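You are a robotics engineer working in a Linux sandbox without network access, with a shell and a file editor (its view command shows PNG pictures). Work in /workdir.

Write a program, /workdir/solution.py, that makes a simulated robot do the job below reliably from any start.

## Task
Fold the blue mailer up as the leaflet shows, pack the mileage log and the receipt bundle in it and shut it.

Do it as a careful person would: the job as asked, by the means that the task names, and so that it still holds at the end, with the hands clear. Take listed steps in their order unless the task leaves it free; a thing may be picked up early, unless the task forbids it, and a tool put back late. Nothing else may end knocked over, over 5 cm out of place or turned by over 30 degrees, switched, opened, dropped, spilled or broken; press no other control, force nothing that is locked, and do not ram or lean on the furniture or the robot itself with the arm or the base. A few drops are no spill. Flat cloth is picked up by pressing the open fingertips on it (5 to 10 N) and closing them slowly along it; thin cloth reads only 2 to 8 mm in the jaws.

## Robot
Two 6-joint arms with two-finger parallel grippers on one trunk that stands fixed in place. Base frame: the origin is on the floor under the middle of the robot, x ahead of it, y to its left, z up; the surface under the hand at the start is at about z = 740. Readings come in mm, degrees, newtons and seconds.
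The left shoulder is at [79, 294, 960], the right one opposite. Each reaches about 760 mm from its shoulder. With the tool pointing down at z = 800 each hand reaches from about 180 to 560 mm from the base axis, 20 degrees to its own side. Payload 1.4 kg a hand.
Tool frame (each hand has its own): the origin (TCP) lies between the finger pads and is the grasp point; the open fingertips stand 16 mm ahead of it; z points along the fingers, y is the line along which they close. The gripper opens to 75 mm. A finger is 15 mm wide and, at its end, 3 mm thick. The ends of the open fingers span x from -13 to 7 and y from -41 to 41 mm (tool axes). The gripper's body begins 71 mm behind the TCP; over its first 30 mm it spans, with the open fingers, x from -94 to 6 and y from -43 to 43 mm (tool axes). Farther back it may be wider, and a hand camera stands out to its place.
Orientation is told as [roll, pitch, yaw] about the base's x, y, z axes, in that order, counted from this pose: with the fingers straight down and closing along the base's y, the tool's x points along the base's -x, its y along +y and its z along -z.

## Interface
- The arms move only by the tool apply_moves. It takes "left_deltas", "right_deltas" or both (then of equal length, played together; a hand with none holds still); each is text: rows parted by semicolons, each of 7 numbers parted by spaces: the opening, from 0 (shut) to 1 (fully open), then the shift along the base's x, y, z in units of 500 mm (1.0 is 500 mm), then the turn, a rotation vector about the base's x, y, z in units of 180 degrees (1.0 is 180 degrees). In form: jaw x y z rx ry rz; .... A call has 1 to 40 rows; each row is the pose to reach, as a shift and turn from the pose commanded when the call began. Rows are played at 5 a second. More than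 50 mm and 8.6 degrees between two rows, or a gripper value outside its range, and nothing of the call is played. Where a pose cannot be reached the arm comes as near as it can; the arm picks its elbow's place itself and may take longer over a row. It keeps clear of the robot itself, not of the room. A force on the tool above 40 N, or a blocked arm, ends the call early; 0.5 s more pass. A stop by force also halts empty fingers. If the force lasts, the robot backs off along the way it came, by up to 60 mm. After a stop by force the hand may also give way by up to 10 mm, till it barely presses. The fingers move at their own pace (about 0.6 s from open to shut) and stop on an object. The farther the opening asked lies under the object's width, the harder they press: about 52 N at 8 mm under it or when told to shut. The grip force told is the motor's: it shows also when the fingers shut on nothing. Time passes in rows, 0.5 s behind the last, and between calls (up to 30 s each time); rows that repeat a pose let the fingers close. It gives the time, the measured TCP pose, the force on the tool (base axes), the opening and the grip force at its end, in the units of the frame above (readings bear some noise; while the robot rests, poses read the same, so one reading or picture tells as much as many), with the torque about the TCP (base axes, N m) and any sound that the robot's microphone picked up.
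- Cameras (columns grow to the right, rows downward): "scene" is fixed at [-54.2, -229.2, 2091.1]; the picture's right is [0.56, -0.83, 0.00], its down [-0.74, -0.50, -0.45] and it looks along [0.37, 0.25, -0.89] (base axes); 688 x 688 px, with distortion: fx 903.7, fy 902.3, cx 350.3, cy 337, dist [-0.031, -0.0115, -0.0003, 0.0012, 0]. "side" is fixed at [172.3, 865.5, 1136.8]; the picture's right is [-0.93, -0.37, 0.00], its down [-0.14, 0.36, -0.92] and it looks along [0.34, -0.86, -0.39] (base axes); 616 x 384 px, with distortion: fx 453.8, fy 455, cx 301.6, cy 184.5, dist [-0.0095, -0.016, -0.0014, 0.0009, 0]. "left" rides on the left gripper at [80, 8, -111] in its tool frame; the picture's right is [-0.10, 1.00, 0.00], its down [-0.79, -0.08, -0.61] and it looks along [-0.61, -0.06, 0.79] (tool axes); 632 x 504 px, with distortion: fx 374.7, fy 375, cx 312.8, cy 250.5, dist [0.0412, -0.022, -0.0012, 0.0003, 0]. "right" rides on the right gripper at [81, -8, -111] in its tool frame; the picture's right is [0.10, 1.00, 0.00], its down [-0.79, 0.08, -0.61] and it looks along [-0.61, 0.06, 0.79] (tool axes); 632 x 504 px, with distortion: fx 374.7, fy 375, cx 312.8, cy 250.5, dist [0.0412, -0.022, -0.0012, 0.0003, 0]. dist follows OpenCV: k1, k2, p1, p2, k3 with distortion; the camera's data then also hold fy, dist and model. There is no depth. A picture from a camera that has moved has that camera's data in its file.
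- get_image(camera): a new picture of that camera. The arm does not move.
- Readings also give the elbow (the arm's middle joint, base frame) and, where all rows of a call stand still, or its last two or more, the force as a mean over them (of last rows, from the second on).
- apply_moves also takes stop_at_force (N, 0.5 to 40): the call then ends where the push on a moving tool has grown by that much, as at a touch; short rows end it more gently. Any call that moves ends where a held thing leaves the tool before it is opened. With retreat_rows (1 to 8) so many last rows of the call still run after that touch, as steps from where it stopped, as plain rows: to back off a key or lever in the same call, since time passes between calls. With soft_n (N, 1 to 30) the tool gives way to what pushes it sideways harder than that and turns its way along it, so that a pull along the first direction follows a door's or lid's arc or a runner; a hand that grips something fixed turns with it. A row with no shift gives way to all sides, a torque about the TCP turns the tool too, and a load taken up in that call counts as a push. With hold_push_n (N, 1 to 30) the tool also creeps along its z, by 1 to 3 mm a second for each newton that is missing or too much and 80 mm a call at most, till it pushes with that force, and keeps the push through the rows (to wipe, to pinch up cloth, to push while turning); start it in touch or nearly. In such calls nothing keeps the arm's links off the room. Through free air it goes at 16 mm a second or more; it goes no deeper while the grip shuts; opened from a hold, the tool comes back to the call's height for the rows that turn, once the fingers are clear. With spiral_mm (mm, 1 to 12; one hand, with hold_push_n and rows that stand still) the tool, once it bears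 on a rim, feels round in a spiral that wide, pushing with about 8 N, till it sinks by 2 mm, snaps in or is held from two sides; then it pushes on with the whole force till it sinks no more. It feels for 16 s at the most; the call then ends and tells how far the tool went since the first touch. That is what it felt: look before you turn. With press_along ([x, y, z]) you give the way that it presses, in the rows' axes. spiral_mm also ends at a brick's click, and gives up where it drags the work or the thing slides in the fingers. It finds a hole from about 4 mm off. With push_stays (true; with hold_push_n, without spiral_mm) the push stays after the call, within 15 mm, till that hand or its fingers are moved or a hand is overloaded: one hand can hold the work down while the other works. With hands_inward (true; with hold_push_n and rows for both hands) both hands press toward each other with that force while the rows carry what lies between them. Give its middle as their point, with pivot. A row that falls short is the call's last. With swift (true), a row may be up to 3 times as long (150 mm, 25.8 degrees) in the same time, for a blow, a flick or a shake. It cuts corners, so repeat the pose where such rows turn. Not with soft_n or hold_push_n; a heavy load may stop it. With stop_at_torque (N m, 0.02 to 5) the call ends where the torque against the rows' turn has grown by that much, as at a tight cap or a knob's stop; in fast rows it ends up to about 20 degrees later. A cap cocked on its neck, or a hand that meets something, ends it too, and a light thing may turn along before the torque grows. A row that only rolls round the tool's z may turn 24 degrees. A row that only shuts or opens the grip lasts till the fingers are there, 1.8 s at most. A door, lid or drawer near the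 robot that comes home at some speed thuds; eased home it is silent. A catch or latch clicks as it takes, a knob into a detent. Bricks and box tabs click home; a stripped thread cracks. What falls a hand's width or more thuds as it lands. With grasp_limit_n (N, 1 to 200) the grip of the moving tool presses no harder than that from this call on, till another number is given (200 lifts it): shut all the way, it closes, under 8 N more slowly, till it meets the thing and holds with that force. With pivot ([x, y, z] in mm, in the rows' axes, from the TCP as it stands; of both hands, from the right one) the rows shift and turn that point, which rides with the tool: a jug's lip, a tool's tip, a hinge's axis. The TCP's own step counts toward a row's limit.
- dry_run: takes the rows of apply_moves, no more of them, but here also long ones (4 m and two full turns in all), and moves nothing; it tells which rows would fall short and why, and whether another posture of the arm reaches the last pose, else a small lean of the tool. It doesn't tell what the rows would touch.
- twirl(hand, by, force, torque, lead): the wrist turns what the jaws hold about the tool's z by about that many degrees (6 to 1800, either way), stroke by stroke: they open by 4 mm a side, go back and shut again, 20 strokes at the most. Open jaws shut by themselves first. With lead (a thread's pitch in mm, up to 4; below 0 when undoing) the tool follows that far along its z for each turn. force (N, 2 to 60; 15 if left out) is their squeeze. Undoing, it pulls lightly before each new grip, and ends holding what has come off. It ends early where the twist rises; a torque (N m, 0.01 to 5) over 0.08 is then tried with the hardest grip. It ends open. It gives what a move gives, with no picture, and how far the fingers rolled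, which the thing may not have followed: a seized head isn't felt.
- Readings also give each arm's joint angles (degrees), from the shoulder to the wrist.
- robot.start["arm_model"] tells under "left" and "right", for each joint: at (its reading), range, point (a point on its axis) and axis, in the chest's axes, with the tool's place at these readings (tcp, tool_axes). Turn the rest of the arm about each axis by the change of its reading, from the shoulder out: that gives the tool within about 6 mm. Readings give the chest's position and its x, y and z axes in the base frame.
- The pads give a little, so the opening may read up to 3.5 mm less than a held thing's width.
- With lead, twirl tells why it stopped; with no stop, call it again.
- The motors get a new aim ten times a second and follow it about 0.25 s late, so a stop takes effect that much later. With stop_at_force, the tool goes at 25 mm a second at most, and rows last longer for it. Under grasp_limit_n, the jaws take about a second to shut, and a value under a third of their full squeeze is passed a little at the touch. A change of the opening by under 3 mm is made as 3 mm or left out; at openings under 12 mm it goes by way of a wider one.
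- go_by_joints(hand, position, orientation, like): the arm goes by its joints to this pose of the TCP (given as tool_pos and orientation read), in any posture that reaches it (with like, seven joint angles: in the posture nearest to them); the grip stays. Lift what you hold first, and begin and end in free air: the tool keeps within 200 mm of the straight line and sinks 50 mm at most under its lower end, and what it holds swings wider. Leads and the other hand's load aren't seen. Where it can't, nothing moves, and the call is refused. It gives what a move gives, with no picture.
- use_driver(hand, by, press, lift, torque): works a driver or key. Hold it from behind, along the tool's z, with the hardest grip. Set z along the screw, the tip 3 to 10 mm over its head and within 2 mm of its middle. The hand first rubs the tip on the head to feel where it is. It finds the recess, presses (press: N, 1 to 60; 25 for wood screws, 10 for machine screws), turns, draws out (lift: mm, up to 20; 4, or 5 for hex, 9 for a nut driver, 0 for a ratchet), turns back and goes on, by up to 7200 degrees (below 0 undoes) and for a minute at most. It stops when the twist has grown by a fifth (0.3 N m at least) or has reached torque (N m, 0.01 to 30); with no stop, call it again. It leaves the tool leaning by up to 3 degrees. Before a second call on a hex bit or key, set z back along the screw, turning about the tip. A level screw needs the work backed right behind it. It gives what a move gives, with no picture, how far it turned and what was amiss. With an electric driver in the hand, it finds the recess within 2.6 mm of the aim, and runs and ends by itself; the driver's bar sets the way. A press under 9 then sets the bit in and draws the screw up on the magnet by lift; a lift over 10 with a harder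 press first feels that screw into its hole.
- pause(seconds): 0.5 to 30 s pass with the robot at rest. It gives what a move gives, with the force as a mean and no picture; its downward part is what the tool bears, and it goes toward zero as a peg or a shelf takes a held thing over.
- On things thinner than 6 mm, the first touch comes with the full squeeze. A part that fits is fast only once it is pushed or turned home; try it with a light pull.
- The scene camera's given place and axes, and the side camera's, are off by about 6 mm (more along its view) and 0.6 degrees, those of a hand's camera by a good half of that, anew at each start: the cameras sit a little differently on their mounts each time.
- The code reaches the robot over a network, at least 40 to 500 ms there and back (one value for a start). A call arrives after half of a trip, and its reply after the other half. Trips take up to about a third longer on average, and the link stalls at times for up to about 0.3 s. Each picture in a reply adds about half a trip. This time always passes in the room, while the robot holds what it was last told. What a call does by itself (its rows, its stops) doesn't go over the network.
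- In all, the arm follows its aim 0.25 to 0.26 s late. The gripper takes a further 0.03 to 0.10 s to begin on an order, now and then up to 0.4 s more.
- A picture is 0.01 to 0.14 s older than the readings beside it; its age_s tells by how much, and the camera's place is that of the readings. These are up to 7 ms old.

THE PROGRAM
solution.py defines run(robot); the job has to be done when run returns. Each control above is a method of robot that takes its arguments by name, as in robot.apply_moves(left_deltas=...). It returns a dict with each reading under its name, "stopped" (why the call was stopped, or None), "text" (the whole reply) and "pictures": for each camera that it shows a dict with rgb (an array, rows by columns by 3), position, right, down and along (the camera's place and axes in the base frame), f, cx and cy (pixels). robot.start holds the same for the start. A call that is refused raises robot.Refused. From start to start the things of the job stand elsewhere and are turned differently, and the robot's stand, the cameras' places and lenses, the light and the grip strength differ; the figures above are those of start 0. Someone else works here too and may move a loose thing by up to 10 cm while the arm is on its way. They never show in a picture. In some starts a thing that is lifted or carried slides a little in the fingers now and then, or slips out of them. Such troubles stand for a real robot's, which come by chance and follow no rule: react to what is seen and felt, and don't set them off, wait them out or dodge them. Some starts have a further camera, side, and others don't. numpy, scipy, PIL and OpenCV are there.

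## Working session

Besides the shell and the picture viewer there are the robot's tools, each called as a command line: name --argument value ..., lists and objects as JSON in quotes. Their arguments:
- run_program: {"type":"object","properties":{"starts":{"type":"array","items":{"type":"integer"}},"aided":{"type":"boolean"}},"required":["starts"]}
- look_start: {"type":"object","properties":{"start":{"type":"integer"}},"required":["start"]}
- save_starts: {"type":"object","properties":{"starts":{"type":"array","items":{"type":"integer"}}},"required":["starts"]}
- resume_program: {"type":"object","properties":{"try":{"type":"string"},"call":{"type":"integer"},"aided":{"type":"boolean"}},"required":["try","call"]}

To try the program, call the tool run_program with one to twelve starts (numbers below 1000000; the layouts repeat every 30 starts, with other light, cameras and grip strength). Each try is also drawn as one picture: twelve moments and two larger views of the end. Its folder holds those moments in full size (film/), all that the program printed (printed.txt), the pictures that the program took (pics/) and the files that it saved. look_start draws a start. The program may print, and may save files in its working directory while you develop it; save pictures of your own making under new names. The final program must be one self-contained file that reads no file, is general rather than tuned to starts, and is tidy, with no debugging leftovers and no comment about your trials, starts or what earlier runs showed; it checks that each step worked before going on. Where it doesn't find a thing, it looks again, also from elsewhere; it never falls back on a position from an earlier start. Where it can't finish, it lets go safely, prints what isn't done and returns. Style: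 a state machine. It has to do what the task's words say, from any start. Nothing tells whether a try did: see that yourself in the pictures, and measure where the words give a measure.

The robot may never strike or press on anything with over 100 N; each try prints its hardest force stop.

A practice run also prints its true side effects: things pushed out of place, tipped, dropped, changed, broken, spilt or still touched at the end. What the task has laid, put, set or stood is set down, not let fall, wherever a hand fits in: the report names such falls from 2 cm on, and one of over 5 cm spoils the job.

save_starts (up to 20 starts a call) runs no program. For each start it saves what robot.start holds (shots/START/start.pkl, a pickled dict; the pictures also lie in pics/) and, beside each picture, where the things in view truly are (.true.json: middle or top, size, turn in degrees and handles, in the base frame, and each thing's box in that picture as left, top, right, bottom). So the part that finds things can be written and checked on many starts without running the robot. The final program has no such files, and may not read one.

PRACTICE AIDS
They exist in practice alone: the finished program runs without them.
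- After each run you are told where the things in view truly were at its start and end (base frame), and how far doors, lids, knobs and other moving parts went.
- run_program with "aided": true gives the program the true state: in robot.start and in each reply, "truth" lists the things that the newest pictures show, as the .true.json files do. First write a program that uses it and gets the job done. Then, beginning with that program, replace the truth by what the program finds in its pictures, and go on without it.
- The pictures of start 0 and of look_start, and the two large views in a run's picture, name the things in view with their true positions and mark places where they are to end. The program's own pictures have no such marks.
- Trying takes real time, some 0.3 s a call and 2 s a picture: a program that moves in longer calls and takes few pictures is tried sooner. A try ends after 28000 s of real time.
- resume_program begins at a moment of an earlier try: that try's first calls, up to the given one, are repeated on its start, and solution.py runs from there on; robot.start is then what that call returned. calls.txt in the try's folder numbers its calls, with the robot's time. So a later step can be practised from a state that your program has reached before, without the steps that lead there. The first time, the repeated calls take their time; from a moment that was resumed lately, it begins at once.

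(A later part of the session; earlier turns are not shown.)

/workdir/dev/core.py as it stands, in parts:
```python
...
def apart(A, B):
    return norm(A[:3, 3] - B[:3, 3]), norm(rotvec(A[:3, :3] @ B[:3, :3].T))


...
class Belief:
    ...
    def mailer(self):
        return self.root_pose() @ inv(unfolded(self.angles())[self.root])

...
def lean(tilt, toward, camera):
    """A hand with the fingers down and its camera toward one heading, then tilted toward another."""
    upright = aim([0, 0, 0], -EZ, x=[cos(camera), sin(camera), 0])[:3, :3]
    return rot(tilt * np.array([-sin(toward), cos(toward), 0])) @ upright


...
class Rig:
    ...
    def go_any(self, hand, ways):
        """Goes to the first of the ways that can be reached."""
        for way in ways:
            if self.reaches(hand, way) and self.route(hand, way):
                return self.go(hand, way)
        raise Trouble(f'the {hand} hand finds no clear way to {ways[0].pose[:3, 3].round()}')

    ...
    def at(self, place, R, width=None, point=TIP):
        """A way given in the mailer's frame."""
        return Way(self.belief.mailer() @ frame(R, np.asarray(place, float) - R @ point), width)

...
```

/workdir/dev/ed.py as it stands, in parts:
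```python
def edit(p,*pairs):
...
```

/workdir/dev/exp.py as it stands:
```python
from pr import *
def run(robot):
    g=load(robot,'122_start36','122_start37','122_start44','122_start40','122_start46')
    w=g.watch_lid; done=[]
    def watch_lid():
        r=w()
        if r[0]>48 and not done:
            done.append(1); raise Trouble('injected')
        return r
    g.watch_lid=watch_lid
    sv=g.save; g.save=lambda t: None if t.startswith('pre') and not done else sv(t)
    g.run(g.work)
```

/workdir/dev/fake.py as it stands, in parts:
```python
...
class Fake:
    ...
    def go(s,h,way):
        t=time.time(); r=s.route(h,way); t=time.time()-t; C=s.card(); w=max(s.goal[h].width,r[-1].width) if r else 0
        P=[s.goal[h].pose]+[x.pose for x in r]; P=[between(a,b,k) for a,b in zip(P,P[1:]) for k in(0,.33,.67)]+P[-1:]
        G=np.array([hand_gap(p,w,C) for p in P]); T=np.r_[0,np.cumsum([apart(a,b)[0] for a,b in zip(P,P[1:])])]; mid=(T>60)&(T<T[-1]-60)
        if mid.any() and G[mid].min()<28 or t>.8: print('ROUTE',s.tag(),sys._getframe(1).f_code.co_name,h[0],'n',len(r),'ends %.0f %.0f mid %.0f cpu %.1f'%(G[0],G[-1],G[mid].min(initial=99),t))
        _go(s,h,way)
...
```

```bash
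cd /workdir; sed -n 451,880p src/e_steps.py
```

```text
        if hand == 'left':
            self.belief.expect('front wall', 50, 8)
        self.belief.loosen(Belief.PLACE, [4, 4, 4, 2, 2, 2])
        self.look('scene')
        outer = self.belief.angle(name)
        self.go(hand, self.strip_way(hand, outer, y=225, width=50))
        self.look(hand)
        here = self.belief.mailer()
        self.move(step=10, hold=1, **{hand: [self.strip_way(hand, outer, y=190, width=50), self.strip_way(hand, outer, width=24)]})
        self.pinch(hand)
        stages = [(between(here, place, 0.3), 55, 25), (frame(p=30 * EZ) @ place, 70, 55), (place, 78, 75), (place, 90, 88)]
        self.move(step=10, **{other: [self.held_at(pose, front) for pose, front, _ in stages],
                              hand: [self.strip_way(hand, angle, pose) for pose, _, angle in stages]})
        self.belief.expect(name, 40, 6)
        self.grip(hand, 30)
        self.move(step=15, **{hand: [drawn_back(self.goal[hand], 80)]})
        self.press_down()
        self.measure(hand, name, 20, 0)
        return self.belief.angle(name) > 22

    def right_back_wall(self):
        """Pushes the lid's left wing forward, so that the back wall stays nearly upright."""
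        def way(angle, gap=0):
            return self.against('left lid wing', 0, [155, 98], lean(38, 101, 192), gap, {'back wall': angle})

        start = self.belief.angle('back wall')
        self.go('left', drawn_back(way(start, 12), 45))
        self.move(step=10, hold=1, left=[way(start, 12)] + [way(a) for a in np.linspace(start, 100, 4)])
        self.move(step=15, left=[drawn_back(self.goal['left'], 60)])
        self.belief.expect('back wall', 89, 4)
        self.measure('left', 'back wall', 78)
        return self.belief.angle('back wall') > 81

    def roll_way(self, hand, outer, curl, width=None):
        """One fingertip curls the inner wall over while the other keeps the outer wall up."""
        s, top = SIDE[hand], min(92, max(curl / 2, curl - 12))
        poses = unfolded({hand + ' outer wall': outer, hand + ' wall top': top, hand + ' inner wall': curl - top})
        inner, wall = poses[hand + ' inner wall'], poses[hand + ' outer wall']
        upper = put(inner, [-16, s * (INNER_Y + 34), 0])
        lower = put(wall, [-16, s * (OUTER_Y + np.interp(curl, [110, 180], [42, 22])), 0])
        across = lower - upper
        slope = min(45, max(0, math.degrees(math.atan2(-across[2], s * across[1]))))
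        width = norm(across) if width is None else width
        way = self.at(upper, lean(slope, s * 90, 180) @ rot(EY * -27), width, pad(-s, width))
        push = np.interp(curl, [0, 25, 90, 150], [1.2, 3.5, 3.5, 2]) * (inner[:3, 2] * [0, curl < 90, 1])
        return pressing(way, self.belief.mailer()[:3, :3] @ push)

    def expect_strip(self, hand, angles, spread):
        for name, angle in zip(('outer wall', 'wall top', 'inner wall'), angles):
            self.belief.expect(f'{hand} {name}', angle, spread)

    def ease_front_wall(self):
        """A front wall that leans in at all stands in the way of the side's top."""
        mailer, way = self.belief.mailer(), self.goal['right']
        turn = mailer @ folded('front wall', 87 - self.belief.angle('front wall')) @ inv(mailer)
        self.move(hold=1, right=[way._replace(pose=turn @ way.pose)])
        self.belief.expect('front wall', 87, 1.5)

    def roll_strip(self, hand):
        """The strip is straight, or has sprung back from an earlier try. The outer wall has to be up before it is curled."""
        outer, top, inner = (self.belief.angle(f'{hand} {name}') for name in ('outer wall', 'wall top', 'inner wall'))
        if top + inner < 25:
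            start, outward = self.roll_way(hand, outer, top + inner, 30), self.belief.mailer()[:3, 1] * SIDE[hand]
            self.go(hand, shifted(start, 35 * outward + 25 * EZ))
            ways = [shifted(start, 20 * outward - 10 * EZ), start, self.roll_way(hand, 65, 10, 30), self.roll_way(hand, 88, 25, 45)]
        else:
            self.go(hand, drawn_back(self.roll_way(hand, outer, 70, 62), 40))
            self.look(hand)
            ways = [self.roll_way(hand, angle, 70, width) for angle, width in ((outer, 62), (70, 56), (90, None))]
        self.move(step=8, turn=4, hold=1, **{hand: ways + [self.roll_way(hand, 90, curl) for curl in (50, 75, 90, 105, 115)
                                                           if curl > top + inner - 35]})
        self.expect_strip(hand, (48, 52, 52), 8)
        self.wait(SETTING_TIME)
        self.move(step=8, turn=4, **{hand: [self.roll_way(hand, 90, curl) for curl in (135, 150)] + [self.astride(hand, 34, 24)]})
        if self.tip_on_mailer(hand)[2] > 44:
            raise Trouble('the fingers are not astride the wall')

    def flatten_wall(self, hand):
        """Squeezed low and on the way up, the inner wall rises enough for its tab to slide over the base."""
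        for _ in range(3):
            width = max(16, self.told[hand].width)
            self.move(step=6, hold=1, **{hand: [Way(self.goal[hand].pose, width), self.astride(hand, 18, width + 6)]})
            self.move(step=3, hold=2, **{hand: [self.astride(hand, 26, 14), self.astride(hand, 34, 6)]})
            if 7 < self.width(hand) < 11:
                return
        raise Trouble('the jaws do not flatten the wall')

    def seat_tab(self, hand):
        """The jaws stroke down the wall, closer each time, till the tab drops into its slot."""
        for widths in ((10, 9.3, 8.6), (9.6, 8.9, 8), (10.5, 9.2, 8.3)):
            self.flatten_wall(hand)
            for width in widths:
                if self.locked(hand):
                    return
                self.move(**{hand: [Way(self.goal[hand].pose, 14), self.astride(hand, 36, 14)]})
                self.move(hold=2, **{hand: [self.astride(hand, 36, width)]})
                self.move(step=3, hold=1, **{hand: [thrusting(self.astride(hand, height, width), 8) for height in (33, 16)]})
            if self.locked(hand):
                return

    def locked(self, hand):
        return self.clicks > self.clicks_before.setdefault(hand, self.clicks)

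    def press_wall_top(self, hand):
        s = SIDE[hand]
        self.grip(hand, 16)
        top = self.at([-24, s * 78, 58], lean(17, 180, 180 + s * 28), 0)
        self.move(**{hand: [self.astride(hand, 45, 26), self.astride(hand, 74, 26), raised(top, 16)]}, hold=2)
        self.move(step=6, hold=2, **{hand: [top, thrusting(top, 16)]})
        self.move(**{hand: [top, raised(top, 16)]})

    def lock_wall(self, hand):
        """Rolls the strip over the ears, till its tab clicks into the slot."""
        if not self.locked(hand):
            if hand == 'left':
                self.ease_front_wall()
            self.roll_strip(hand)
            self.seat_tab(hand)
            self.press_wall_top(hand)
        if self.locked(hand):
            self.expect_strip(hand, (90, 93, 87), 1)
            for name in (hand + ' front ear', hand + ' back ear', 'back wall'):
                self.belief.expect(name, 90, 1.5)
        return self.locked(hand)


# ---------------------------------------------------------------- packing

ABOVE = np.array([-14.0, 0, 66])


def viewing(pose, end):
    """Up from an item and back toward the hand's camera, so that all of it shows."""
    return pose @ frame(p=[-28 * end, 0, 60])


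class Packing(Folding):
    def in_mailer(self, level, end, off=(0, 0, 0)):
        """Where an item is let go: leaning to the front, so that the fingers stay clear of the lid."""
        return self.belief.mailer() @ frame(rot(EY * -12) @ rot(EZ * 90 * end), np.add([8, 0, CARD + level + 9], off))

    def slide(self, pose, toward):
        """Draws an item some way over the tray, with the shut fingers pressing on it."""
        above = put(pose, (THICK + 30) * EZ)
        ways = [Way(aim(above, [sin(tilt), 0, -cos(tilt)], x=-EX), 0) for tilt in (15, 30, 45, 0)]
        self.go_any('right', [way for way in ways if self.reaches('right', shifted(way, 35 * toward - 30 * EZ), 8)] + ways)
        start = raised(self.goal['right'], -30)
        end = shifted(start, 35 * toward)
        self.move(step=6, hold=1, right=[start, pressing(start, -6 * EZ)])
        self.move(step=4, hold=1, right=[pressing(end, 3 * toward - 6 * EZ)])
        self.move(step=8, right=[end, raised(end, 50)])
        self.park('right')

    def make_room(self):
        """Slides the items apart if the second lies where a finger has to come down beside the first."""
        for rank in range(2):
            first, second = map(self.locate, ITEMS)
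            if first is None or second is None:
                return
            points = put(inv(first) @ second, grid((-50, 50), (-25, 25), (0, 0), step=5))
            in_the_way = points[np.all(np.abs(points[:, :2]) < (25, 52), 1)]
            if not len(in_the_way):
                return
            away = np.sign(in_the_way[:, 1].mean()) * first[:3, 1]
            inward_first = sorted([(first, -away), (second, away)], key=lambda choice: choice[1] @ first[:3, 3])
            self.slide(*inward_first[rank])

    def plan_grip(self, pose, level):
        """A grip (the tool in the item's frame) with which the right hand reaches both the item and the mailer."""
        for cant, tilt, camera in itertools.product((0, 5, -5, 10, -10), (15, 5, 25, -5, 35), (0, 180)):
            grip = frame(rot(EX * cant) @ lean(tilt, camera, camera), [0, 0, 3 + abs(cant) / 3]) @ frame(p=-TIP)
            end = 1 if camera else -1
            poses = [pose, frame(p=70 * EZ) @ pose, viewing(pose, end), self.in_mailer(level, end), self.in_mailer(0, end, ABOVE)]
            if all(self.reaches('right', Way(pose @ grip, 70), 8) for pose in poses):
                return grip, end
        self.slide(pose, -unit(pose[:3, 3] * [1, 1, 0]))
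        raise Trouble('the item is out of reach')

    def see_item(self, camera, item, near, reach, least, yaws=range(0, 360, 4)):
        picture = self.picture(camera)
        pose, fit = find_item(picture, self.belief.camera(picture), item, near, reach, yaws)
        return pose if fit > least else None

    def seen_grip(self, item, grip):
        """The grip as the hand's camera shows it, for the item may have slid lengthwise. It hangs a little low."""
        assumed = self.tool('right') @ inv(grip)
        pose = self.see_item('right', item, assumed @ frame(p=-5 * EZ), 26, 0.22, (0, 180))
        return grip if pose is None else frame(p=-(inv(assumed) @ pose)[0, 3] * EX) @ grip

    def locate(self, item):
        for camera in self.viewpoints('right'):
            pose = self.see_item(camera, item, flat(430, -200, 0, TABLE + TRAY), 320, item.least)
            if pose is not None:
                return pose

    def pick(self, item, pose, level):
        """Returns the grip and which way round the item is to go in."""
        for _ in range(5):
            if pose is None:
                raise Trouble(f'the {item.name} is nowhere to be seen')
            grip, end = self.plan_grip(pose, level)
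            self.go('right', Way(viewing(pose, end) @ grip, FULL_WIDTH))
            aimed, pose = pose, self.see_item('right', item, pose, 110, item.least)
            if pose is None:
                pose = self.locate(item)
                continue
            if pose[:3, 0] @ aimed[:3, 0] < 0:
                pose = pose @ flat(0, 0, 180, 0)
            if max(apart(pose, aimed)) < 15:
                break
        else:
            raise Trouble(f'the {item.name} is not where it was seen')
        way = Way(pose @ grip)
        self.move(step=8, hold=1, right=[raised(way, 35), way])
        self.grip('right', item.breadth - 5)
        if self.reading['right_gripper_force'] < 8 or abs(self.width('right') - item.breadth) > 6:
            self.grip('right', FULL_WIDTH)
            self.move(right=[raised(way, 70)])
            raise Trouble(f'the fingers do not have the {item.name}')
        self.load = item, way
        grip = frame(p=(inv(pose) @ (self.tool('right') - way.pose))[:3, 3] * [1, 0, 1]) @ grip
        self.move(step=12, right=[raised(way, 70)])
        return grip, end

    def lies_inside(self, item, level):
        return self.see_item('right', item, frame(p=(CARD + level) * EZ) @ self.belief.mailer(), 30, item.least_packed) is not None

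    def pack(self, item, level):
        if not self.put_in:
            self.make_room()
        pose = self.locate(item)
        if item.name in self.put_in and (pose is None or apart(pose, self.belief.mailer())[0] < 45):
            return True
        grip, end = self.pick(item, pose, level)
        above = Way(self.in_mailer(0, end, ABOVE) @ grip)
        self.move(step=25, right=[Way(self.in_mailer(0, end, ABOVE - 200 * EY) @ grip)])
        self.look('scene')
        self.move(step=25, hold=1, right=[above])
        self.look('right')
        grip = self.seen_grip(item, grip)
        self.move(step=6, hold=1, right=[Way(self.in_mailer(0, end, ABOVE) @ grip), Way(self.in_mailer(level, end) @ grip)])
        self.load = None
        self.put_in.add(item.name)
        self.grip('right', item.breadth + 5)
        self.move(step=8, hold=1, right=[above])
        packed = self.lies_inside(item, level)
        self.park('right')
        return packed


# ---------------------------------------------------------------- the lid

# How the hands are turned in the lid's frame, and for each flap the point of its crease about which they work.
FROM_TOP = aim([0, 0, 0], [-cos(35), sin(35), 0], x=-EY)[:3, :3]
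SHUTTING = aim([0, 0, 0], [-cos(25), -sin(25), 0], x=EY)[:3, :3]
LID_FOLDS = {'tuck flap': (FROM_TOP, np.array([TUCK_X, -12, CARD / 2]), 40),
             **{hand + ' lid wing': (FROM_SIDE[hand], np.array([145, s * WING_Y, CARD / 2]), 33) for hand, s in SIDE.items()}}


class Shutting(Packing):
    def round_crease(self, name, angle, behind):
        """One fingertip on a flap of the lid at a fold angle, the other so far behind the lid."""
        R, spot, lever = LID_FOLDS[name]
        along, inward = fold_axes(name, angle)
        tip = spot + lever * along - CARD / 2 * inward
        width = max(tip[2] + behind, 6)
        return Way(self.lid() @ frame(R, tip - R @ pad(np.sign(R[2, 1]), width)), width)

    def fingertip(self, hand, name):
        """The pushing finger's tip from a flap's crease: along the flat flap and off it."""
        R, spot, _ = LID_FOLDS[name]
        tip = put(inv(self.lid()) @ self.tool(hand), pad(np.sign(R[2, 1]), self.width(hand))) - spot
        return np.array([tip @ PANELS[name].out, tip[2]])

    def push_flap(self, hand, name, angle, behind, force):
        """The force lags the aim: ahead of the flap it would make the fingertip slide toward the crease."""
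        way = self.round_crease(name, angle, behind)
        finger = pad(np.sign(LID_FOLDS[name][0][2, 1]), way.width)
        push = self.lid()[:3, :3] @ (force * fold_axes(name, angle - 15)[1] * [1, 1, behind > 0])
        bracing = self.goal[self.holder]
        reaction = (push * [-1, -1, 0], put(inv(bracing.pose) @ way.pose, finger))
        self.move(step=12, hold=1, **{hand: [way._replace(loads=[(push, finger)])],
                                      self.holder: [bracing._replace(loads=[*bracing.loads[:1], reaction])]})

    def push_round(self, hand, name, most):
        """Pushes a flap round, step by step as it follows. Returns the force that this takes."""
        self.go(hand, drawn_back(self.round_crease(name, -25, 0), 50))
        self.look(hand)
        self.push_flap(hand, name, -25, 0, 0)
        angle, lever, extra = 0, LID_FOLDS[name][2], 0
        for _ in range(16):
            target = min(angle + 22, most + 12)
            force = crease_moment(name, 90) / np.clip(lever, 26, 45) + extra
            self.push_flap(hand, name, target, 14, force)
            angle, lever = heading(self.fingertip(hand, name)), norm(self.fingertip(hand, name))
            extra = np.clip(extra + (target - angle) / 22, -1.5, 2)
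            self.belief.expect(name, 0.6 * angle, 8)
            if angle > most:
                return force
        raise Trouble(f'the {name} does not fold')

    def fold_wing(self, hand):
        """A wing has to stay square to the lid: it is squeezed toward the lid and springs back."""
        name = hand + ' lid wing'
        force = self.push_round(hand, name, 120)
        self.push_flap(hand, name, 138, 6, force)
        self.push_flap(hand, name, 150, 0, force)
        self.grip(hand, CARD - 0.47 * self.fingertip(hand, name)[0])
        self.wait(SETTING_TIME)
        self.push_flap(hand, name, 130, 5, force / 2)
        self.push_flap(hand, name, 85, 10, 0)
        self.move(step=10, **{hand: [drawn_back(self.goal[hand], 50)]})
        self.belief.expect(name, 91, 5)
        self.measure(hand, name, 72, 50, 10)
        return self.belief.angle(name) > 78

    def fold_tuck(self):
        """The tuck flap is folded no farther than need be: its spring is what keeps the lid shut."""
        self.push_round('right', 'tuck flap', 82)
        self.wait(SETTING_TIME)
        self.push_flap('right', 'tuck flap', 45, 14, 0)
        self.move(step=10, right=[drawn_back(self.goal['right'], 50)])
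        self.belief.expect('tuck flap', 58, 8)
        self.measure('right', 'tuck flap', 35, 10)
        return self.belief.angle('tuck flap') > 32

    def astride_tuck(self, lid, tuck, slant=20, behind=0, gap=0, extra=0):
        """With the lid this far shut: one fingertip on the tuck flap, the other on or behind the lid."""
        along, inward = fold_axes('tuck flap', tuck)
        tip = [TUCK_X, 20, CARD / 2] + 34 * along - (CARD / 2 + gap) * inward
        R, width = rot(EY * slant) @ SHUTTING, tip[2] / cos(slant) + behind
        pose = self.belief.mailer() @ unfolded({'back wall': 90, 'lid': lid})['lid']
        push = pose[:3, :3] @ (blend({0: (-3.5, 0, 0.3), 35: (-3.5, 0, 2), 55: (-1.8, 0, 2.3)}, lid) + extra * EZ)
        return Way(pose @ frame(R, tip - R @ pad(-1, width)), width, [] if gap else [(push, TIP)])

    def felt_lid(self):
        """How far lid and tuck flap are folded, by the fingertips that lie on them."""
        rear, front = (self.tip_on_mailer('left', pad(finger, self.width('left'))) for finger in (1, -1))
        out = rear - [WALL_X, 0, CARD / 2 + WALL_H]
        lid = heading([out[2], -out[0]]) + math.degrees(CARD / 2 / norm(out[::2]))
        out = put(inv(unfolded({'back wall': 90, 'lid': lid})['lid']), front) - [TUCK_X, 0, CARD / 2]
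        return lid, heading(out[::2]) + math.degrees(CARD / 2 / norm(out[::2]))

    def on_lid(self, lid, tilt, width, force):
        """The rear fingertip on the lid."""
        R = rot(EY * (lid - tilt)) @ SHUTTING
        pose = unfolded({'back wall': 90, 'lid': lid})['lid'] @ frame(R, [LID_X + 60, 20, 0] - R @ pad(1, width))
        return pressing(Way(self.belief.mailer() @ pose, width), -force * EZ)

    def watch_lid(self):
        """Returns the angles as seen. The belief is left with those that they would spring back to."""
        self.belief.lay_mailer(7, 2)
        for camera in ('scene', 'right'):
            for name, angle, spread in zip(('lid', 'tuck flap'), self.felt_lid(), (5, 6)):
                self.belief.expect(name, angle, spread)
            self.belief.fit(self.picture(camera), 25)
        lid, tuck = self.belief.angle('lid'), self.belief.angle('tuck flap')
        self.belief.expect('lid', 0.6 * lid, 10)
        self.belief.expect('tuck flap', 75, 8)
        return lid, tuck

    def view_lid(self):
        """How far the lid is shut, as seen from the side, past the shut fingers."""
        self.go('right', self.at([-68, -190, 154], lean(40, -66, -66), 0))
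        picture = self.picture('right')
        self.belief.lay_mailer(4, 2)
        self.belief.fit(picture, 25)
        lid = find_lid(picture, inv(self.belief.camera(picture)) @ self.belief.mailer(), self.belief.angles())
        self.belief.expect('lid', lid, 3)
        return lid

    def enter_tuck(self):
        """Turns the lid down with the tuck flap held just so far in that it passes the front wall."""
        self.go('right', self.at([-65, -175, 70], lean(30, -105, -105), 60))
        self.look('right')
        self.go('left', drawn_back(self.astride_tuck(self.belief.angle('lid'), self.belief.angle('tuck flap'), 8, 14), 35))
        self.look('left')
        lid, tuck = self.belief.angle('lid'), self.belief.angle('tuck flap')
        start, fold, extra = self.belief.mailer(), 122, -max(lid, 0) / 15
        self.move(step=8, left=[self.astride_tuck(lid, tuck, 8, 14, 4), self.astride_tuck(lid + 3, 85, 16, 10, extra=extra)])
        # Till the lid leans, it is turned by a push down on the flap: a pull would drag the mailer along.
        for target in (10, 19, 26):
            if lid < 14:
                self.move(step=6, turn=4, hold=1, left=[self.astride_tuck(target, 100, 20, 7)])
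                lid, tuck = self.watch_lid()
        target = lid
        for _ in range(14):
            self.move(step=6, turn=4, hold=1, left=[self.astride_tuck(target, fold, extra=extra)])
            lid, tuck = self.watch_lid()
            if lid > 64:
                return
            if apart(self.belief.mailer(), start)[0] > 80:
                break
            fold += 0.8 * (np.clip(tuck, 119, 128) - tuck)
            extra = np.clip(extra + (target - lid + 2) / 20, -2, 2)
            if lid < 30 or tuck > 112:
                target = min(target + 9, lid + 14, 66)
        raise Trouble('the lid does not come down')

    def press_lid(self):
        self.move(step=6, turn=4, hold=1, left=[self.on_lid(68, 30, 42, 4), self.on_lid(70, 8, 56, 4)])
        self.move(step=5, turn=4, hold=2, left=[self.on_lid(80, 3, 56, 6), self.on_lid(90, 0, 56, 10)])
        self.wait(2 * SETTING_TIME)
        way = self.on_lid(90, 0, 56, 0)
        self.move(step=2, left=[way, raised(way, 16)])
        self.move(left=[raised(way, 60)])
        for name in ('lid', 'tuck flap'):
            self.belief.expect(name, 90, 3)

    def shut_lid(self):
        """A lid that stays more than two thirds shut has its tuck flap inside, and needs only pressing."""
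        if self.belief.angle('lid') < 8 or self.view_lid() < 62:
            self.enter_tuck()
        else:
            self.go('left', raised(self.on_lid(68, 30, 42, 0), 30))
        self.press_lid()
        self.park('left')
        shut = self.view_lid() > 85
        self.park('right')
        return shut
```

```bash
cd /workdir/dev; cat ed.py; cat dv.py; cat ../last; cat pr.py; cat allfake.sh
```

```text
def edit(p,*pairs):
    p='/workdir/src/'+p; s=open(p).read()
    for a,b in pairs:
        if isinstance(a,tuple):
            assert s.count(a[0])==1,(p,a,s.count(a[0])); i=s.index(a[0]); j=s.index(a[1],i) if a[1] else len(s); s=s[:i]+b+s[j:]
        else:
            assert s.count(a)==1,(p,a,s.count(a)); s=s.replace(a,b)
    open(p,'w').write(s)
from core import *
import sys,pickle,os,time,glob,traceback
np.set_printoptions(precision=1,suppress=True,linewidth=200)
FAKE=False
def short(n): return ''.join(w[0] for w in n.split())
TAGS='bw fw lears lraise rbw llock rears rraise rlock log bundle rwing tuck lwing shut'.split()
class Spy:
    """logs truth and odd texts"""
    def __init__(s,robot): s.calls=0; s.robot=robot; s.Refused=robot.Refused; s.start=robot.start; s.truth={}; s.fresh=[]; s.take(robot.start,True)
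    def take(s,r,quiet=False):
        if r.get('truth'):
            s.fresh=[t['name'].replace('blue mailer ','') for t in r['truth']]; s.truth.update(zip(s.fresh,r['truth']))
        if 'left_tool_pos' in r:
            s.r=r; extra=[l[:150].replace('; the commanded pose is now the measured one','').replace('the held thing left the tool','LEFT') for l in r['text'].split('\n') if l and not l.startswith(('t:','left_','right_','chest','left joints','right joints','stops so far'))]
            if extra and not quiet: print('   >>',r['t'],extra)
        elif 'heard' in str(r.get('text')): print('   >> (pic)',[l for l in r['text'].split('\n') if 'heard' in l])
        return r
    def __getattr__(s,n):
        f=getattr(s.robot,n)
        def call(**k):
            s.calls+=1; return s.take(f(**k))
        return call
    def angles(s):
        m=s.truth.get('blue mailer')
        if not m: return ''
        return f"box {np.round(m['centre']).astype(int).tolist()} {m['yaw']+90:.0f} tilt {m['tilt']} "+' '.join(f"{short(n)}={s.truth[n]['now']:.0f}" for n in CREASES if n in s.fresh and abs(s.truth[n]['now'])>.9)
class Dev(Job):
    until=None
    def __init__(s,robot):
        s.n=0; s.spy=Spy(robot); super().__init__(s.spy)
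    def dump(s,data,cam,tag,**more):
        s.n+=1
        pickle.dump(dict(data,cam=cam,tag=tag,read={k:v for k,v in s.reading.items() if k not in('pictures','truth','text')},truth=dict(s.spy.truth),fresh=s.spy.fresh,x=s.belief.x.copy(),cov=s.belief.cov.copy(),slack=s.belief.slack.copy(),anchor=s.belief.anchor.copy(),root=s.belief.root,**more),open(f'snap_{s.n:03d}_{cam}.pkl','wb'))
    def picture(s,camera,tag=''):
        pic=super().picture(camera)
        s.dump(dict(rgb=pic.rgb,position=pic.pose[:3,3],right=pic.pose[:3,0],down=pic.pose[:3,1],along=pic.pose[:3,2],f=pic.focal[0],fy=pic.focal[1],cx=pic.centre[0],cy=pic.centre[1],dist=pic.dist),camera,tag,hidden=np.packbits(pic.hidden),joints=pic.joints,mount=pic.mount,width=pic.width,own=True); return pic
    def look(s,camera,*a,**k):
        seen=None
        try: seen=super().look(camera,*a,**k); return seen
        finally:
            B=s.belief.mailer(); T=s.spy.truth
            err=' '.join(f"{short(n)}{s.belief.angle(n)-T[n]['now']:+.0f}" for n in CREASES if n in s.spy.fresh and abs(s.belief.angle(n)-T[n]['now'])>7)
            print(f"  look {s.n} {camera} {seen.met if seen else '-'}/{seen.due if seen else '-'} at {put(B,[0,0,1.5])} {heading(B[:3,0]):.0f} tilt {np.degrees(np.arccos(min(1,B[2,2]))):.0f}",' '.join(f'{short(n)}={a:.0f}' for n,a in s.belief.angles().items() if abs(a)>2),'| TRUE',s.spy.angles(),'| ERR '+err if err else '')
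    def snap(s,tag,*cams):
        for c in cams or('side',):
            try: s.dump(s.listen(s.spy.get_image(camera=c))['pictures'][c],c,tag)
            except s.robot.Refused: pass
        print(f"[{tag}] t={s.reading['t']:.0f}",s.spy.angles())
    def move(s,**k):
        super().move(**k)
        f=sys._getframe(1).f_code.co_name
        if not FAKE and (f=='flatten_wall' and k['step']==3 or f=='seat_tab' and k.get('step')==3):
            h=[h for h in HANDS if h in k][0]; r=s.reading
            print(f"  {f[:4]} {h} t={r['t']} cmd={s.told[h].width:.1f} w={s.width(h)} G={r[h+'_gripper_force']} Fz={r[h+'_ft_force'][2]} tip={s.tip_on_mailer(h)} clicks={s.clicks}")
    def peek(s,cam='side'): s.listen(s.spy.get_image(camera=cam))
    def say(s,tag,*hands,at=TIP):
        o=''; B=s.belief.mailer()
        for h in hands: o+=f" | {h[0].upper()} tip {put(inv(B)@s.tool(h),at)} F {B[:3,:3].T@np.array(s.reading.get(h+'_mean force',s.reading[h+'_ft_force']))} w {s.width(h)}"
        print(f' {tag}',s.spy.angles(),o)
    def trust(s):
        for n in CREASES:
            if n in s.spy.truth: s.belief.expect(n,s.spy.truth[n]['now'],1)
    def tag(s): return TAGS[len(PLAN)-len(s.plan)] if s.plan else 'end'
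    def work(s):
        tag=s.tag(); s.save('pre_'+tag)
        nxt=super().work(); s.snap(tag,'scene')
        return None if tag==s.until else nxt
    def search(s):
        nxt=super().search(); s.save('search_'+s.tag()); return nxt
    def react(s,state,trouble):
        print('!!',s.tag(),state.__name__,'>'.join(f.name for f in traceback.extract_tb(trouble.__traceback__)[1:]),'call',s.spy.calls,'snap',s.n+1)
        s.snap('TROUBLE','scene','left','right','side'); s.save(f'trouble{s.spy.calls}')
        return super().react(state,trouble)
    def save(s,tag):
        if os.path.exists(f'state_{tag}.pkl'): tag+=f'_{s.spy.calls}'
        d={k:v for k,v in s.__dict__.items() if k not in('robot','spy','until','setbacks') and not callable(v)}; d['reading']={k:v for k,v in s.reading.items() if k!='pictures'}
        d['plan']=len(s.plan); d['hold']=s.hold and s.hold.__name__
        pickle.dump((d,s.spy.calls,s.spy.truth),open(f'state_{tag}.pkl','wb')); print('CP',tag,'call',s.spy.calls,'t',s.reading['t'])
    @classmethod
    def load(cls,robot,run,tag):
        s=cls.__new__(cls); s.robot=s.spy=Spy(robot); Job.__init__(s,s.spy)
        d,s.spy.calls,s.spy.truth=pickle.load(open(glob.glob(f'/workdir/runs/{run}*/state_{tag}.pkl')[0],'rb')); s.__dict__.update(d)
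        s.plan=PLAN[len(PLAN)-d['plan']:]; s.hold=d['hold'] and getattr(Holding,d['hold'])
        return s
def _truth_pose(s,item):
    t=s.spy.truth.get(item.name); return t and np.array(t['centre'],float)
def _see_item(s,camera,item,*a,**k):
    pose=Job.see_item(s,camera,item,*a,**k); c=_truth_pose(s,item)
    if c is not None: print(f'  item {s.n} {camera} {item.name[:7]}',None if pose is None else put(inv(pose),c)-[0,0,8],'' if item.name in s.spy.fresh else 'stale', 'in box',put(inv(flat(*s.spy.truth['blue mailer']['centre'][:2],s.spy.truth['blue mailer']['yaw']+90)),c) if c[1]>20 else '')
    return pose
def _seen_grip(s,item,grip):
    new=Job.seen_grip(s,item,grip); c=_truth_pose(s,item)
    if c is not None: print(f'  held {s.n} {item.name[:7]} moved',(new-grip)[:3,3],'truth in new frame',put(new@inv(s.tool('right')),c)-[0,0,8],'' if item.name in s.spy.fresh else 'stale')
    return new
Dev.see_item=_see_item; Dev.seen_grip=_seen_grip
def _watch_lid(s):
    r=Job.watch_lid(s); T=s.spy.truth
    if 'lid' in T: print('  watch seen %.0f/%.0f'%r,'true %.0f/%.0f'%(T['lid']['now'],T['tuck flap']['now']),s.belief.mailer()[:2,3],np.array(T['blue mailer']['centre'][:2]),'w',s.width('left'),'F',s.reading['left_ft_force'])
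    return r
Dev.watch_lid=_watch_lid
#!/bin/bash
# last N runs, without looks
for r in $(ls /workdir/runs | sort -n | tail -${1:-1}); do echo == $r; grep -v '^  look\|^CP\|^loaded' /workdir/runs/$r/log.txt | cut -c1-${W:-130} | head -${H:-40}; done
from dv import *
def tab(g,hand):
    T=g.spy.truth; a={n:T[n]['now'] for n in CREASES if n in T}; s=SIDE[hand]
    P=unfolded(a)[hand+' inner wall']; p=put(P,[0,s*(STRIP_END+3.5),1.5])
    f=lambda n:('%5.1f'%T[n]['now'] if n in T else '  ?  ')+(' ' if n in g.seen else '*')
    return 'fw %s bw %s ow %s wt %s iw %s'%tuple(f(n) for n in('front wall','back wall',hand+' outer wall',hand+' wall top',hand+' inner wall'))+' tab y %.1f z %.1f'%(s*p[1],p[2])
def show(g,tag,hand):
    g.seen=set()
    for c in('left','right'):
        g.peek(c); g.seen|=set(g.spy.fresh)
    B=g.belief.mailer(); r=g.reading
    print(f'{tag:9}',tab(g,hand),'| tip',put(inv(B)@g.tool(hand),TIP),'F',B[:3,:3].T@np.array(r.get(hand+'_mean force',r[hand+'_ft_force'])),'w',g.width(hand),'G',r[hand+'_gripper_force'])
def load(robot,*names):
    """finds the saved state whose time fits the resumed moment"""
    best=None
    for f in sorted(sum((glob.glob(f'/workdir/runs/{n}*/state_*.pkl') for n in names),[])):
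        d=pickle.load(open(f,'rb'))[0]
        e=abs(d['reading']['t']-robot.start['t'])+sum(norm(np.subtract(d['reading'][h+'_tool_pos'],robot.start.get(h+'_tool_pos',d['reading'][h+'_tool_pos']))) for h in HANDS)
        if best is None or e<best[0]: best=(e,f)
    run,tag=best[1].split('/')[-2],best[1].split('state_')[1][:-4]; print('loaded',run,tag,round(best[0],1))
    return Dev.load(robot,run,tag)
def watch(g,*cams):
    play=g.play
    def f(rows):
        r=play(rows); h=list(rows[0])
        g.snap(f"{sys._getframe(2).f_code.co_name}<{sys._getframe(3).f_code.co_name} {h} n={len(rows)} "+' '.join(f"{g.tool(k)[:3,3]} z{g.tool(k)[:3,2]} w{g.width(k)}" for k in h),*cams); return r
    g.play=f
#!/bin/bash
one(){ echo "$1: $(python3 fake.py $1 2>&1 | grep -v '^  \|^Traceback\|^cpu\| t=[0-9]' | uniq | tail -${T:-8} | cut -c1-130 | tr '\n' '|')"; }
export -f one; echo ${@:-$(seq 0 29)} | tr ' ' '\n' | xargs -P2 -I{} bash -c 'one {}' | sort -n
```

```bash
cd /workdir/dev; python3 - <<'E'
from ed import edit
edit('e_steps.py',
("""        self.go('right', self.at([-68, -190, 154], lean(40, -66, -66), 0))
""","""        self.go_any('right', [self.at([x, -190, 154], lean(40, toward, toward), 0)
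                              for x, toward in ((-68, -66), (-110, -90), (-150, -112))])
"""),
("""            if apart(self.belief.mailer(), start)[0] > 80:
""","""            if lid > 52 and tuck < 100 or apart(self.belief.mailer(), start)[0] > 80:
"""))
E
python3 mk.py; python3 fake.py 3 2>&1 | tail -3; printf 'from dv import *\ndef run(robot):\n    Dev(robot).run()\n' > exp.py; cat ../solution.py; cp -r ../src src_142
```

```text
shut t=762 gap 555
The mailer is folded, packed and shut.
cpu 6.8
import sys; sys.path.insert(0,'/workdir/dev')
import exp
def run(robot):
    import io, contextlib, traceback
    with open('log.txt','w') as f, contextlib.redirect_stdout(f):
        try: exp.run(robot)
        except Exception: print(traceback.format_exc()[-700:])
```

run_program --starts '[33,35,39,45,47,48,49,50,51,52,53,54]' --aided true

```text
start 33: the program ran to its end; ended at 796 s after 374 calls; force stops 0; side effects: none; picture: runs/142_start33/film.png
truly, at the start (base frame, mm): blue mailer middle [390.0, 187.0, 741.0], turned -76.0 degrees; mileage log middle [455.0, -292.0, 752.0], turned -152.0 degrees; blue mailer inside top [394.0, 188.0, 743.0], turned -76.0 degrees; receipt bundle middle [415.0, -201.0, 752.0], turned -161.0 degrees; blue mailer front wall middle [318.0, 169.0, 741.0], turned to 0.0 degrees (shut 90.0, open 0.0); blue mailer left front ear middle [295.0, 266.0, 741.0], turned to -0.0 degrees (shut 90.0, open 0.0); blue mailer left outer wall middle [363.0, 295.0, 741.0], turned to -0.0 degrees (shut 90.0, open 0.0); records tray middle [435.0, -247.0, 745.0], turned -156.0 degrees; blue mailer right front ear middle [344.0, 72.0, 741.0], turned to -0.0 degrees (shut 90.0, open 0.0); blue mailer back wall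 middle [462.0, 205.0, 741.0], turned to -0.0 degrees (shut 90.0, open 0.0); blue mailer left wall top middle [356.0, 324.0, 741.0], turned to -0.0 degrees (shut 90.0, open 0.0); blue mailer left back ear middle [436.0, 301.0, 741.0], turned to 0.0 degrees (shut 90.0, open 0.0); blue mailer right outer wall middle [417.0, 79.0, 741.0], turned to -0.0 degrees (shut 90.0, open 0.0); blue mailer left inner wall middle [348.0, 354.0, 741.0], turned to -0.0 degrees (shut 90.0, open 0.0); blue mailer right wall top middle [424.0, 49.0, 741.0], turned to -0.0 degrees (shut 90.0, open 0.0); blue mailer right back ear middle [484.0, 108.0, 741.0], turned to 0.0 degrees (shut 90.0, open 0.0)
truly, at the end (base frame, mm): blue mailer middle [378.0, 135.0, 741.0], turned -78.0 degrees; mileage log middle [388.0, 134.0, 751.0], turned -78.0 degrees; receipt bundle middle [383.0, 130.0, 767.0], turned -76.0 degrees; blue mailer left wall top middle [361.0, 214.0, 796.0], turned to 92.2 degrees (shut 90.0, open 0.0); blue mailer left outer wall middle [361.0, 217.0, 769.0], turned to 89.5 degrees (shut 90.0, open 0.0); blue mailer left inner wall middle [362.0, 210.0, 770.0], turned to 87.0 degrees (shut 90.0, open 0.0); blue mailer left lid wing middle [365.0, 205.0, 775.0], turned to 93.3 degrees (shut 90.0, open 0.0); records tray middle [435.0, -247.0, 745.0], turned -156.0 degrees; blue mailer lid middle [379.0, 135.0, 794.0], turned to 91.5 degrees (shut 90.0, open 0.0); blue mailer front wall middle [332.0, 125.0, 769.0], turned to 89.1 degrees (shut 90.0, open 0.0); blue mailer tuck flap middle [335.0, 126.0, 768.0], turned to 88.0 degrees (shut 90.0, open 0.0); blue mailer back wall middle [423.0, 145.0, 769.0], turned to 91.4 degrees (shut 90.0, open 0.0); blue mailer right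 lid wing middle [394.0, 67.0, 775.0], turned to 94.6 degrees (shut 90.0, open 0.0); blue mailer right wall top middle [395.0, 57.0, 796.0], turned to 94.7 degrees (shut 90.0, open 0.0); blue mailer right inner wall middle [394.0, 60.0, 769.0], turned to 84.5 degrees (shut 90.0, open 0.0); blue mailer right outer wall middle [396.0, 53.0, 769.0], turned to 89.5 degrees (shut 90.0, open 0.0)
truly, parts that move: blue mailer front wall turns from 90 (shut) to 0 (open) degrees: 0 at the start, 0 to 105.2 on the way, 89.1 at the end; blue mailer left front ear turns from 90 (shut) to 0 (open) degrees: -0 at the start, -0 to 158.1 on the way, 89.4 at the end; blue mailer left outer wall turns from 90 (shut) to 0 (open) degrees: -0 at the start, -3.2 to 90.5 on the way, 89.5 at the end; blue mailer right front ear turns from 90 (shut) to 0 (open) degrees: -0 at the start, -0 to 160.6 on the way, 89.4 at the end; blue mailer back wall turns from 90 (shut) to 0 (open) degrees: -0 at the start, -0.1 to 153.6 on the way, 91.4 at the end; blue mailer left wall top turns from 90 (shut) to 0 (open) degrees: -0 at the start, -1.2 to 99.2 on the way, 92.2 at the end; blue mailer left back ear turns from 90 (shut) to 0 (open) degrees: 0 at the start, -57 to 157.7 on the way, 89.4 at the end; blue mailer right outer wall turns from 90 (shut) to 0 (open) degrees: -0 at the start, -1.8 to 90 on the way, 89.5 at the end

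start 35: the program ran to its end; ended at 898 s after 395 calls; force stops 0; side effects: none; picture: runs/142_start35/film.png
truly, at the start (base frame, mm): blue mailer middle [296.0, 148.0, 741.0], turned -56.0 degrees; mileage log middle [379.0, -169.0, 752.0], turned -4.0 degrees; blue mailer inside top [300.0, 150.0, 743.0], turned -56.0 degrees; receipt bundle middle [365.0, -268.0, 752.0], turned -13.0 degrees; records tray middle [372.0, -219.0, 745.0], turned -8.0 degrees; blue mailer right inner wall middle [394.0, 7.0, 741.0], turned to -0.0 degrees (shut 90.0, open 0.0); blue mailer back wall middle [358.0, 190.0, 741.0], turned to -0.0 degrees (shut 90.0, open 0.0); blue mailer right wall top middle [377.0, 31.0, 741.0], turned to -0.0 degrees (shut 90.0, open 0.0); blue mailer front wall middle [236.0, 107.0, 741.0], turned to 0.0 degrees (shut 90.0, open 0.0); blue mailer right front ear middle [293.0, 25.0, 741.0], turned to -0.0 degrees (shut 90.0, open 0.0); blue mailer left outer wall middle [234.0, 240.0, 741.0], turned to -0.0 degrees (shut 90.0, open 0.0); blue mailer left back ear middle [300.0, 272.0, 741.0], turned to 0.0 degrees (shut 90.0, open 0.0); blue mailer right outer wall middle [359.0, 57.0, 741.0], turned to -0.0 degrees (shut 90.0, open 0.0); blue mailer left front ear middle [180.0, 190.0, 741.0], turned to -0.0 degrees (shut 90.0, open 0.0); blue mailer right back ear middle [413.0, 107.0, 741.0], turned to 0.0 degrees (shut 90.0, open 0.0); blue mailer left wall top middle [216.0, 265.0, 741.0], turned to -0.0 degrees (shut 90.0, open 0.0)
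truly, at the end (base frame, mm): blue mailer middle [462.0, 75.0, 741.0], turned -68.0 degrees; receipt bundle middle [465.0, 74.0, 767.0], turned 111.0 degrees; records tray middle [372.0, -219.0, 745.0], turned -8.0 degrees; blue mailer left wall top middle [432.0, 150.0, 796.0], turned to 92.0 degrees (shut 90.0, open 0.0); blue mailer left lid wing middle [432.0, 141.0, 807.0], turned to 89.7 degrees (shut 90.0, open 0.0); blue mailer left outer wall middle [430.0, 153.0, 769.0], turned to 89.5 degrees (shut 90.0, open 0.0); blue mailer tuck flap middle [415.0, 57.0, 845.0], turned to 46.7 degrees (shut 90.0, open 0.0); blue mailer lid middle [470.0, 79.0, 823.0], turned to 52.6 degrees (shut 90.0, open 0.0); blue mailer front wall middle [419.0, 58.0, 769.0], turned to 90.7 degrees (shut 90.0, open 0.0); blue mailer back wall middle [504.0, 93.0, 769.0], turned to 91.1 degrees (shut 90.0, open 0.0)
truly, parts that move: blue mailer right inner wall turns from 90 (shut) to 0 (open) degrees: -0 at the start, -0 to 110.4 on the way, 85 at the end; blue mailer back wall turns from 90 (shut) to 0 (open) degrees: -0 at the start, -0.5 to 154.4 on the way, 91.1 at the end; blue mailer right wall top turns from 90 (shut) to 0 (open) degrees: -0 at the start, -0 to 99.3 on the way, 94.2 at the end; blue mailer front wall turns from 90 (shut) to 0 (open) degrees: 0 at the start, 0 to 104.8 on the way, 90.7 at the end; blue mailer right front ear turns from 90 (shut) to 0 (open) degrees: -0 at the start, -0 to 160.7 on the way, 89.4 at the end; blue mailer left outer wall turns from 90 (shut) to 0 (open) degrees: -0 at the start, -2.9 to 90.5 on the way, 89.5 at the end; blue mailer left back ear turns from 90 (shut) to 0 (open) degrees: 0 at the start, -60.7 to 156.3 on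 the way, 89.4 at the end; blue mailer right outer wall turns from 90 (shut) to 0 (open) degrees: -0 at the start, -1.7 to 90.5 on the way, 89.5 at the end

start 39: the program ran to its end; ended at 799 s after 356 calls; force stops 0; side effects: none; picture: runs/142_start39/film.png
truly, at the start (base frame, mm): blue mailer middle [334.0, 235.0, 741.0], turned -114.0 degrees; mileage log middle [305.0, -260.0, 752.0], turned -172.0 degrees; blue mailer inside top [338.0, 234.0, 743.0], turned -114.0 degrees; receipt bundle middle [298.0, -160.0, 752.0], turned 179.0 degrees; blue mailer right inner wall middle [265.0, 78.0, 741.0], turned to -0.0 degrees (shut 90.0, open 0.0); blue mailer front wall middle [266.0, 265.0, 741.0], turned to 0.0 degrees (shut 90.0, open 0.0); blue mailer back wall middle [402.0, 205.0, 741.0], turned to -0.0 degrees (shut 90.0, open 0.0); blue mailer right wall top middle [277.0, 105.0, 741.0], turned to -0.0 degrees (shut 90.0, open 0.0); records tray middle [302.0, -210.0, 745.0], turned -176.0 degrees; blue mailer right outer wall middle [289.0, 134.0, 741.0], turned to -0.0 degrees (shut 90.0, open 0.0); blue mailer left outer wall middle [379.0, 337.0, 741.0], turned to -0.0 degrees (shut 90.0, open 0.0); blue mailer right front ear middle [227.0, 173.0, 741.0], turned to -0.0 degrees (shut 90.0, open 0.0); blue mailer right back ear middle [360.0, 115.0, 741.0], turned to 0.0 degrees (shut 90.0, open 0.0); blue mailer left front ear middle [308.0, 356.0, 741.0], turned to -0.0 degrees (shut 90.0, open 0.0); blue mailer left back ear middle [440.0, 297.0, 741.0], turned to 0.0 degrees (shut 90.0, open 0.0); blue mailer left wall top middle [391.0, 365.0, 741.0], turned to -0.0 degrees (shut 90.0, open 0.0)
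truly, at the end (base frame, mm): blue mailer middle [423.0, 138.0, 741.0], turned -81.0 degrees; mileage log middle [430.0, 136.0, 751.0], turned -84.0 degrees; blue mailer inside top [427.0, 138.0, 743.0], turned -81.0 degrees; receipt bundle middle [426.0, 134.0, 767.0], turned -83.0 degrees; blue mailer left wall top middle [410.0, 217.0, 796.0], turned to 91.9 degrees (shut 90.0, open 0.0); blue mailer left front ear middle [384.0, 213.0, 768.0], turned to 89.4 degrees (shut 90.0, open 0.0); blue mailer left outer wall middle [410.0, 220.0, 769.0], turned to 89.5 degrees (shut 90.0, open 0.0); records tray middle [302.0, -210.0, 745.0], turned -176.0 degrees; blue mailer left inner wall middle [411.0, 213.0, 770.0], turned to 87.3 degrees (shut 90.0, open 0.0); blue mailer left lid wing middle [413.0, 207.0, 775.0], turned to 95.4 degrees (shut 90.0, open 0.0); blue mailer left back ear middle [436.0, 221.0, 767.0], turned to 89.4 degrees (shut 90.0, open 0.0); blue mailer lid middle [423.0, 138.0, 794.0], turned to 91.5 degrees (shut 90.0, open 0.0); blue mailer front wall middle [377.0, 130.0, 769.0], turned to 89.1 degrees (shut 90.0, open 0.0); blue mailer tuck flap middle [380.0, 131.0, 768.0], turned to 88.0 degrees (shut 90.0, open 0.0); blue mailer back wall middle [468.0, 145.0, 769.0], turned to 91.4 degrees (shut 90.0, open 0.0); blue mailer right lid wing middle [435.0, 69.0, 775.0], turned to 94.9 degrees (shut 90.0, open 0.0)
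truly, parts that move: blue mailer right inner wall turns from 90 (shut) to 0 (open) degrees: -0 at the start, -0 to 110.1 on the way, 84.5 at the end; blue mailer front wall turns from 90 (shut) to 0 (open) degrees: 0 at the start, 0 to 104.1 on the way, 89.1 at the end; blue mailer back wall turns from 90 (shut) to 0 (open) degrees: -0 at the start, -0.4 to 153.8 on the way, 91.4 at the end; blue mailer right wall top turns from 90 (shut) to 0 (open) degrees: -0 at the start, -0 to 98.9 on the way, 94.7 at the end; blue mailer right outer wall turns from 90 (shut) to 0 (open) degrees: -0 at the start, -1 to 90 on the way, 89.5 at the end; blue mailer left outer wall turns from 90 (shut) to 0 (open) degrees: -0 at the start, -3.2 to 90.5 on the way, 89.5 at the end; blue mailer right front ear turns from 90 (shut) to 0 (open) degrees: -0 at the start, -0 to 156.6 on the way, 89.4 at the end; blue mailer right back ear turns from 90 (shut) to 0 (open) degrees: 0 at the start, -56.4 to 150.7 on the way, 89.4 at the end

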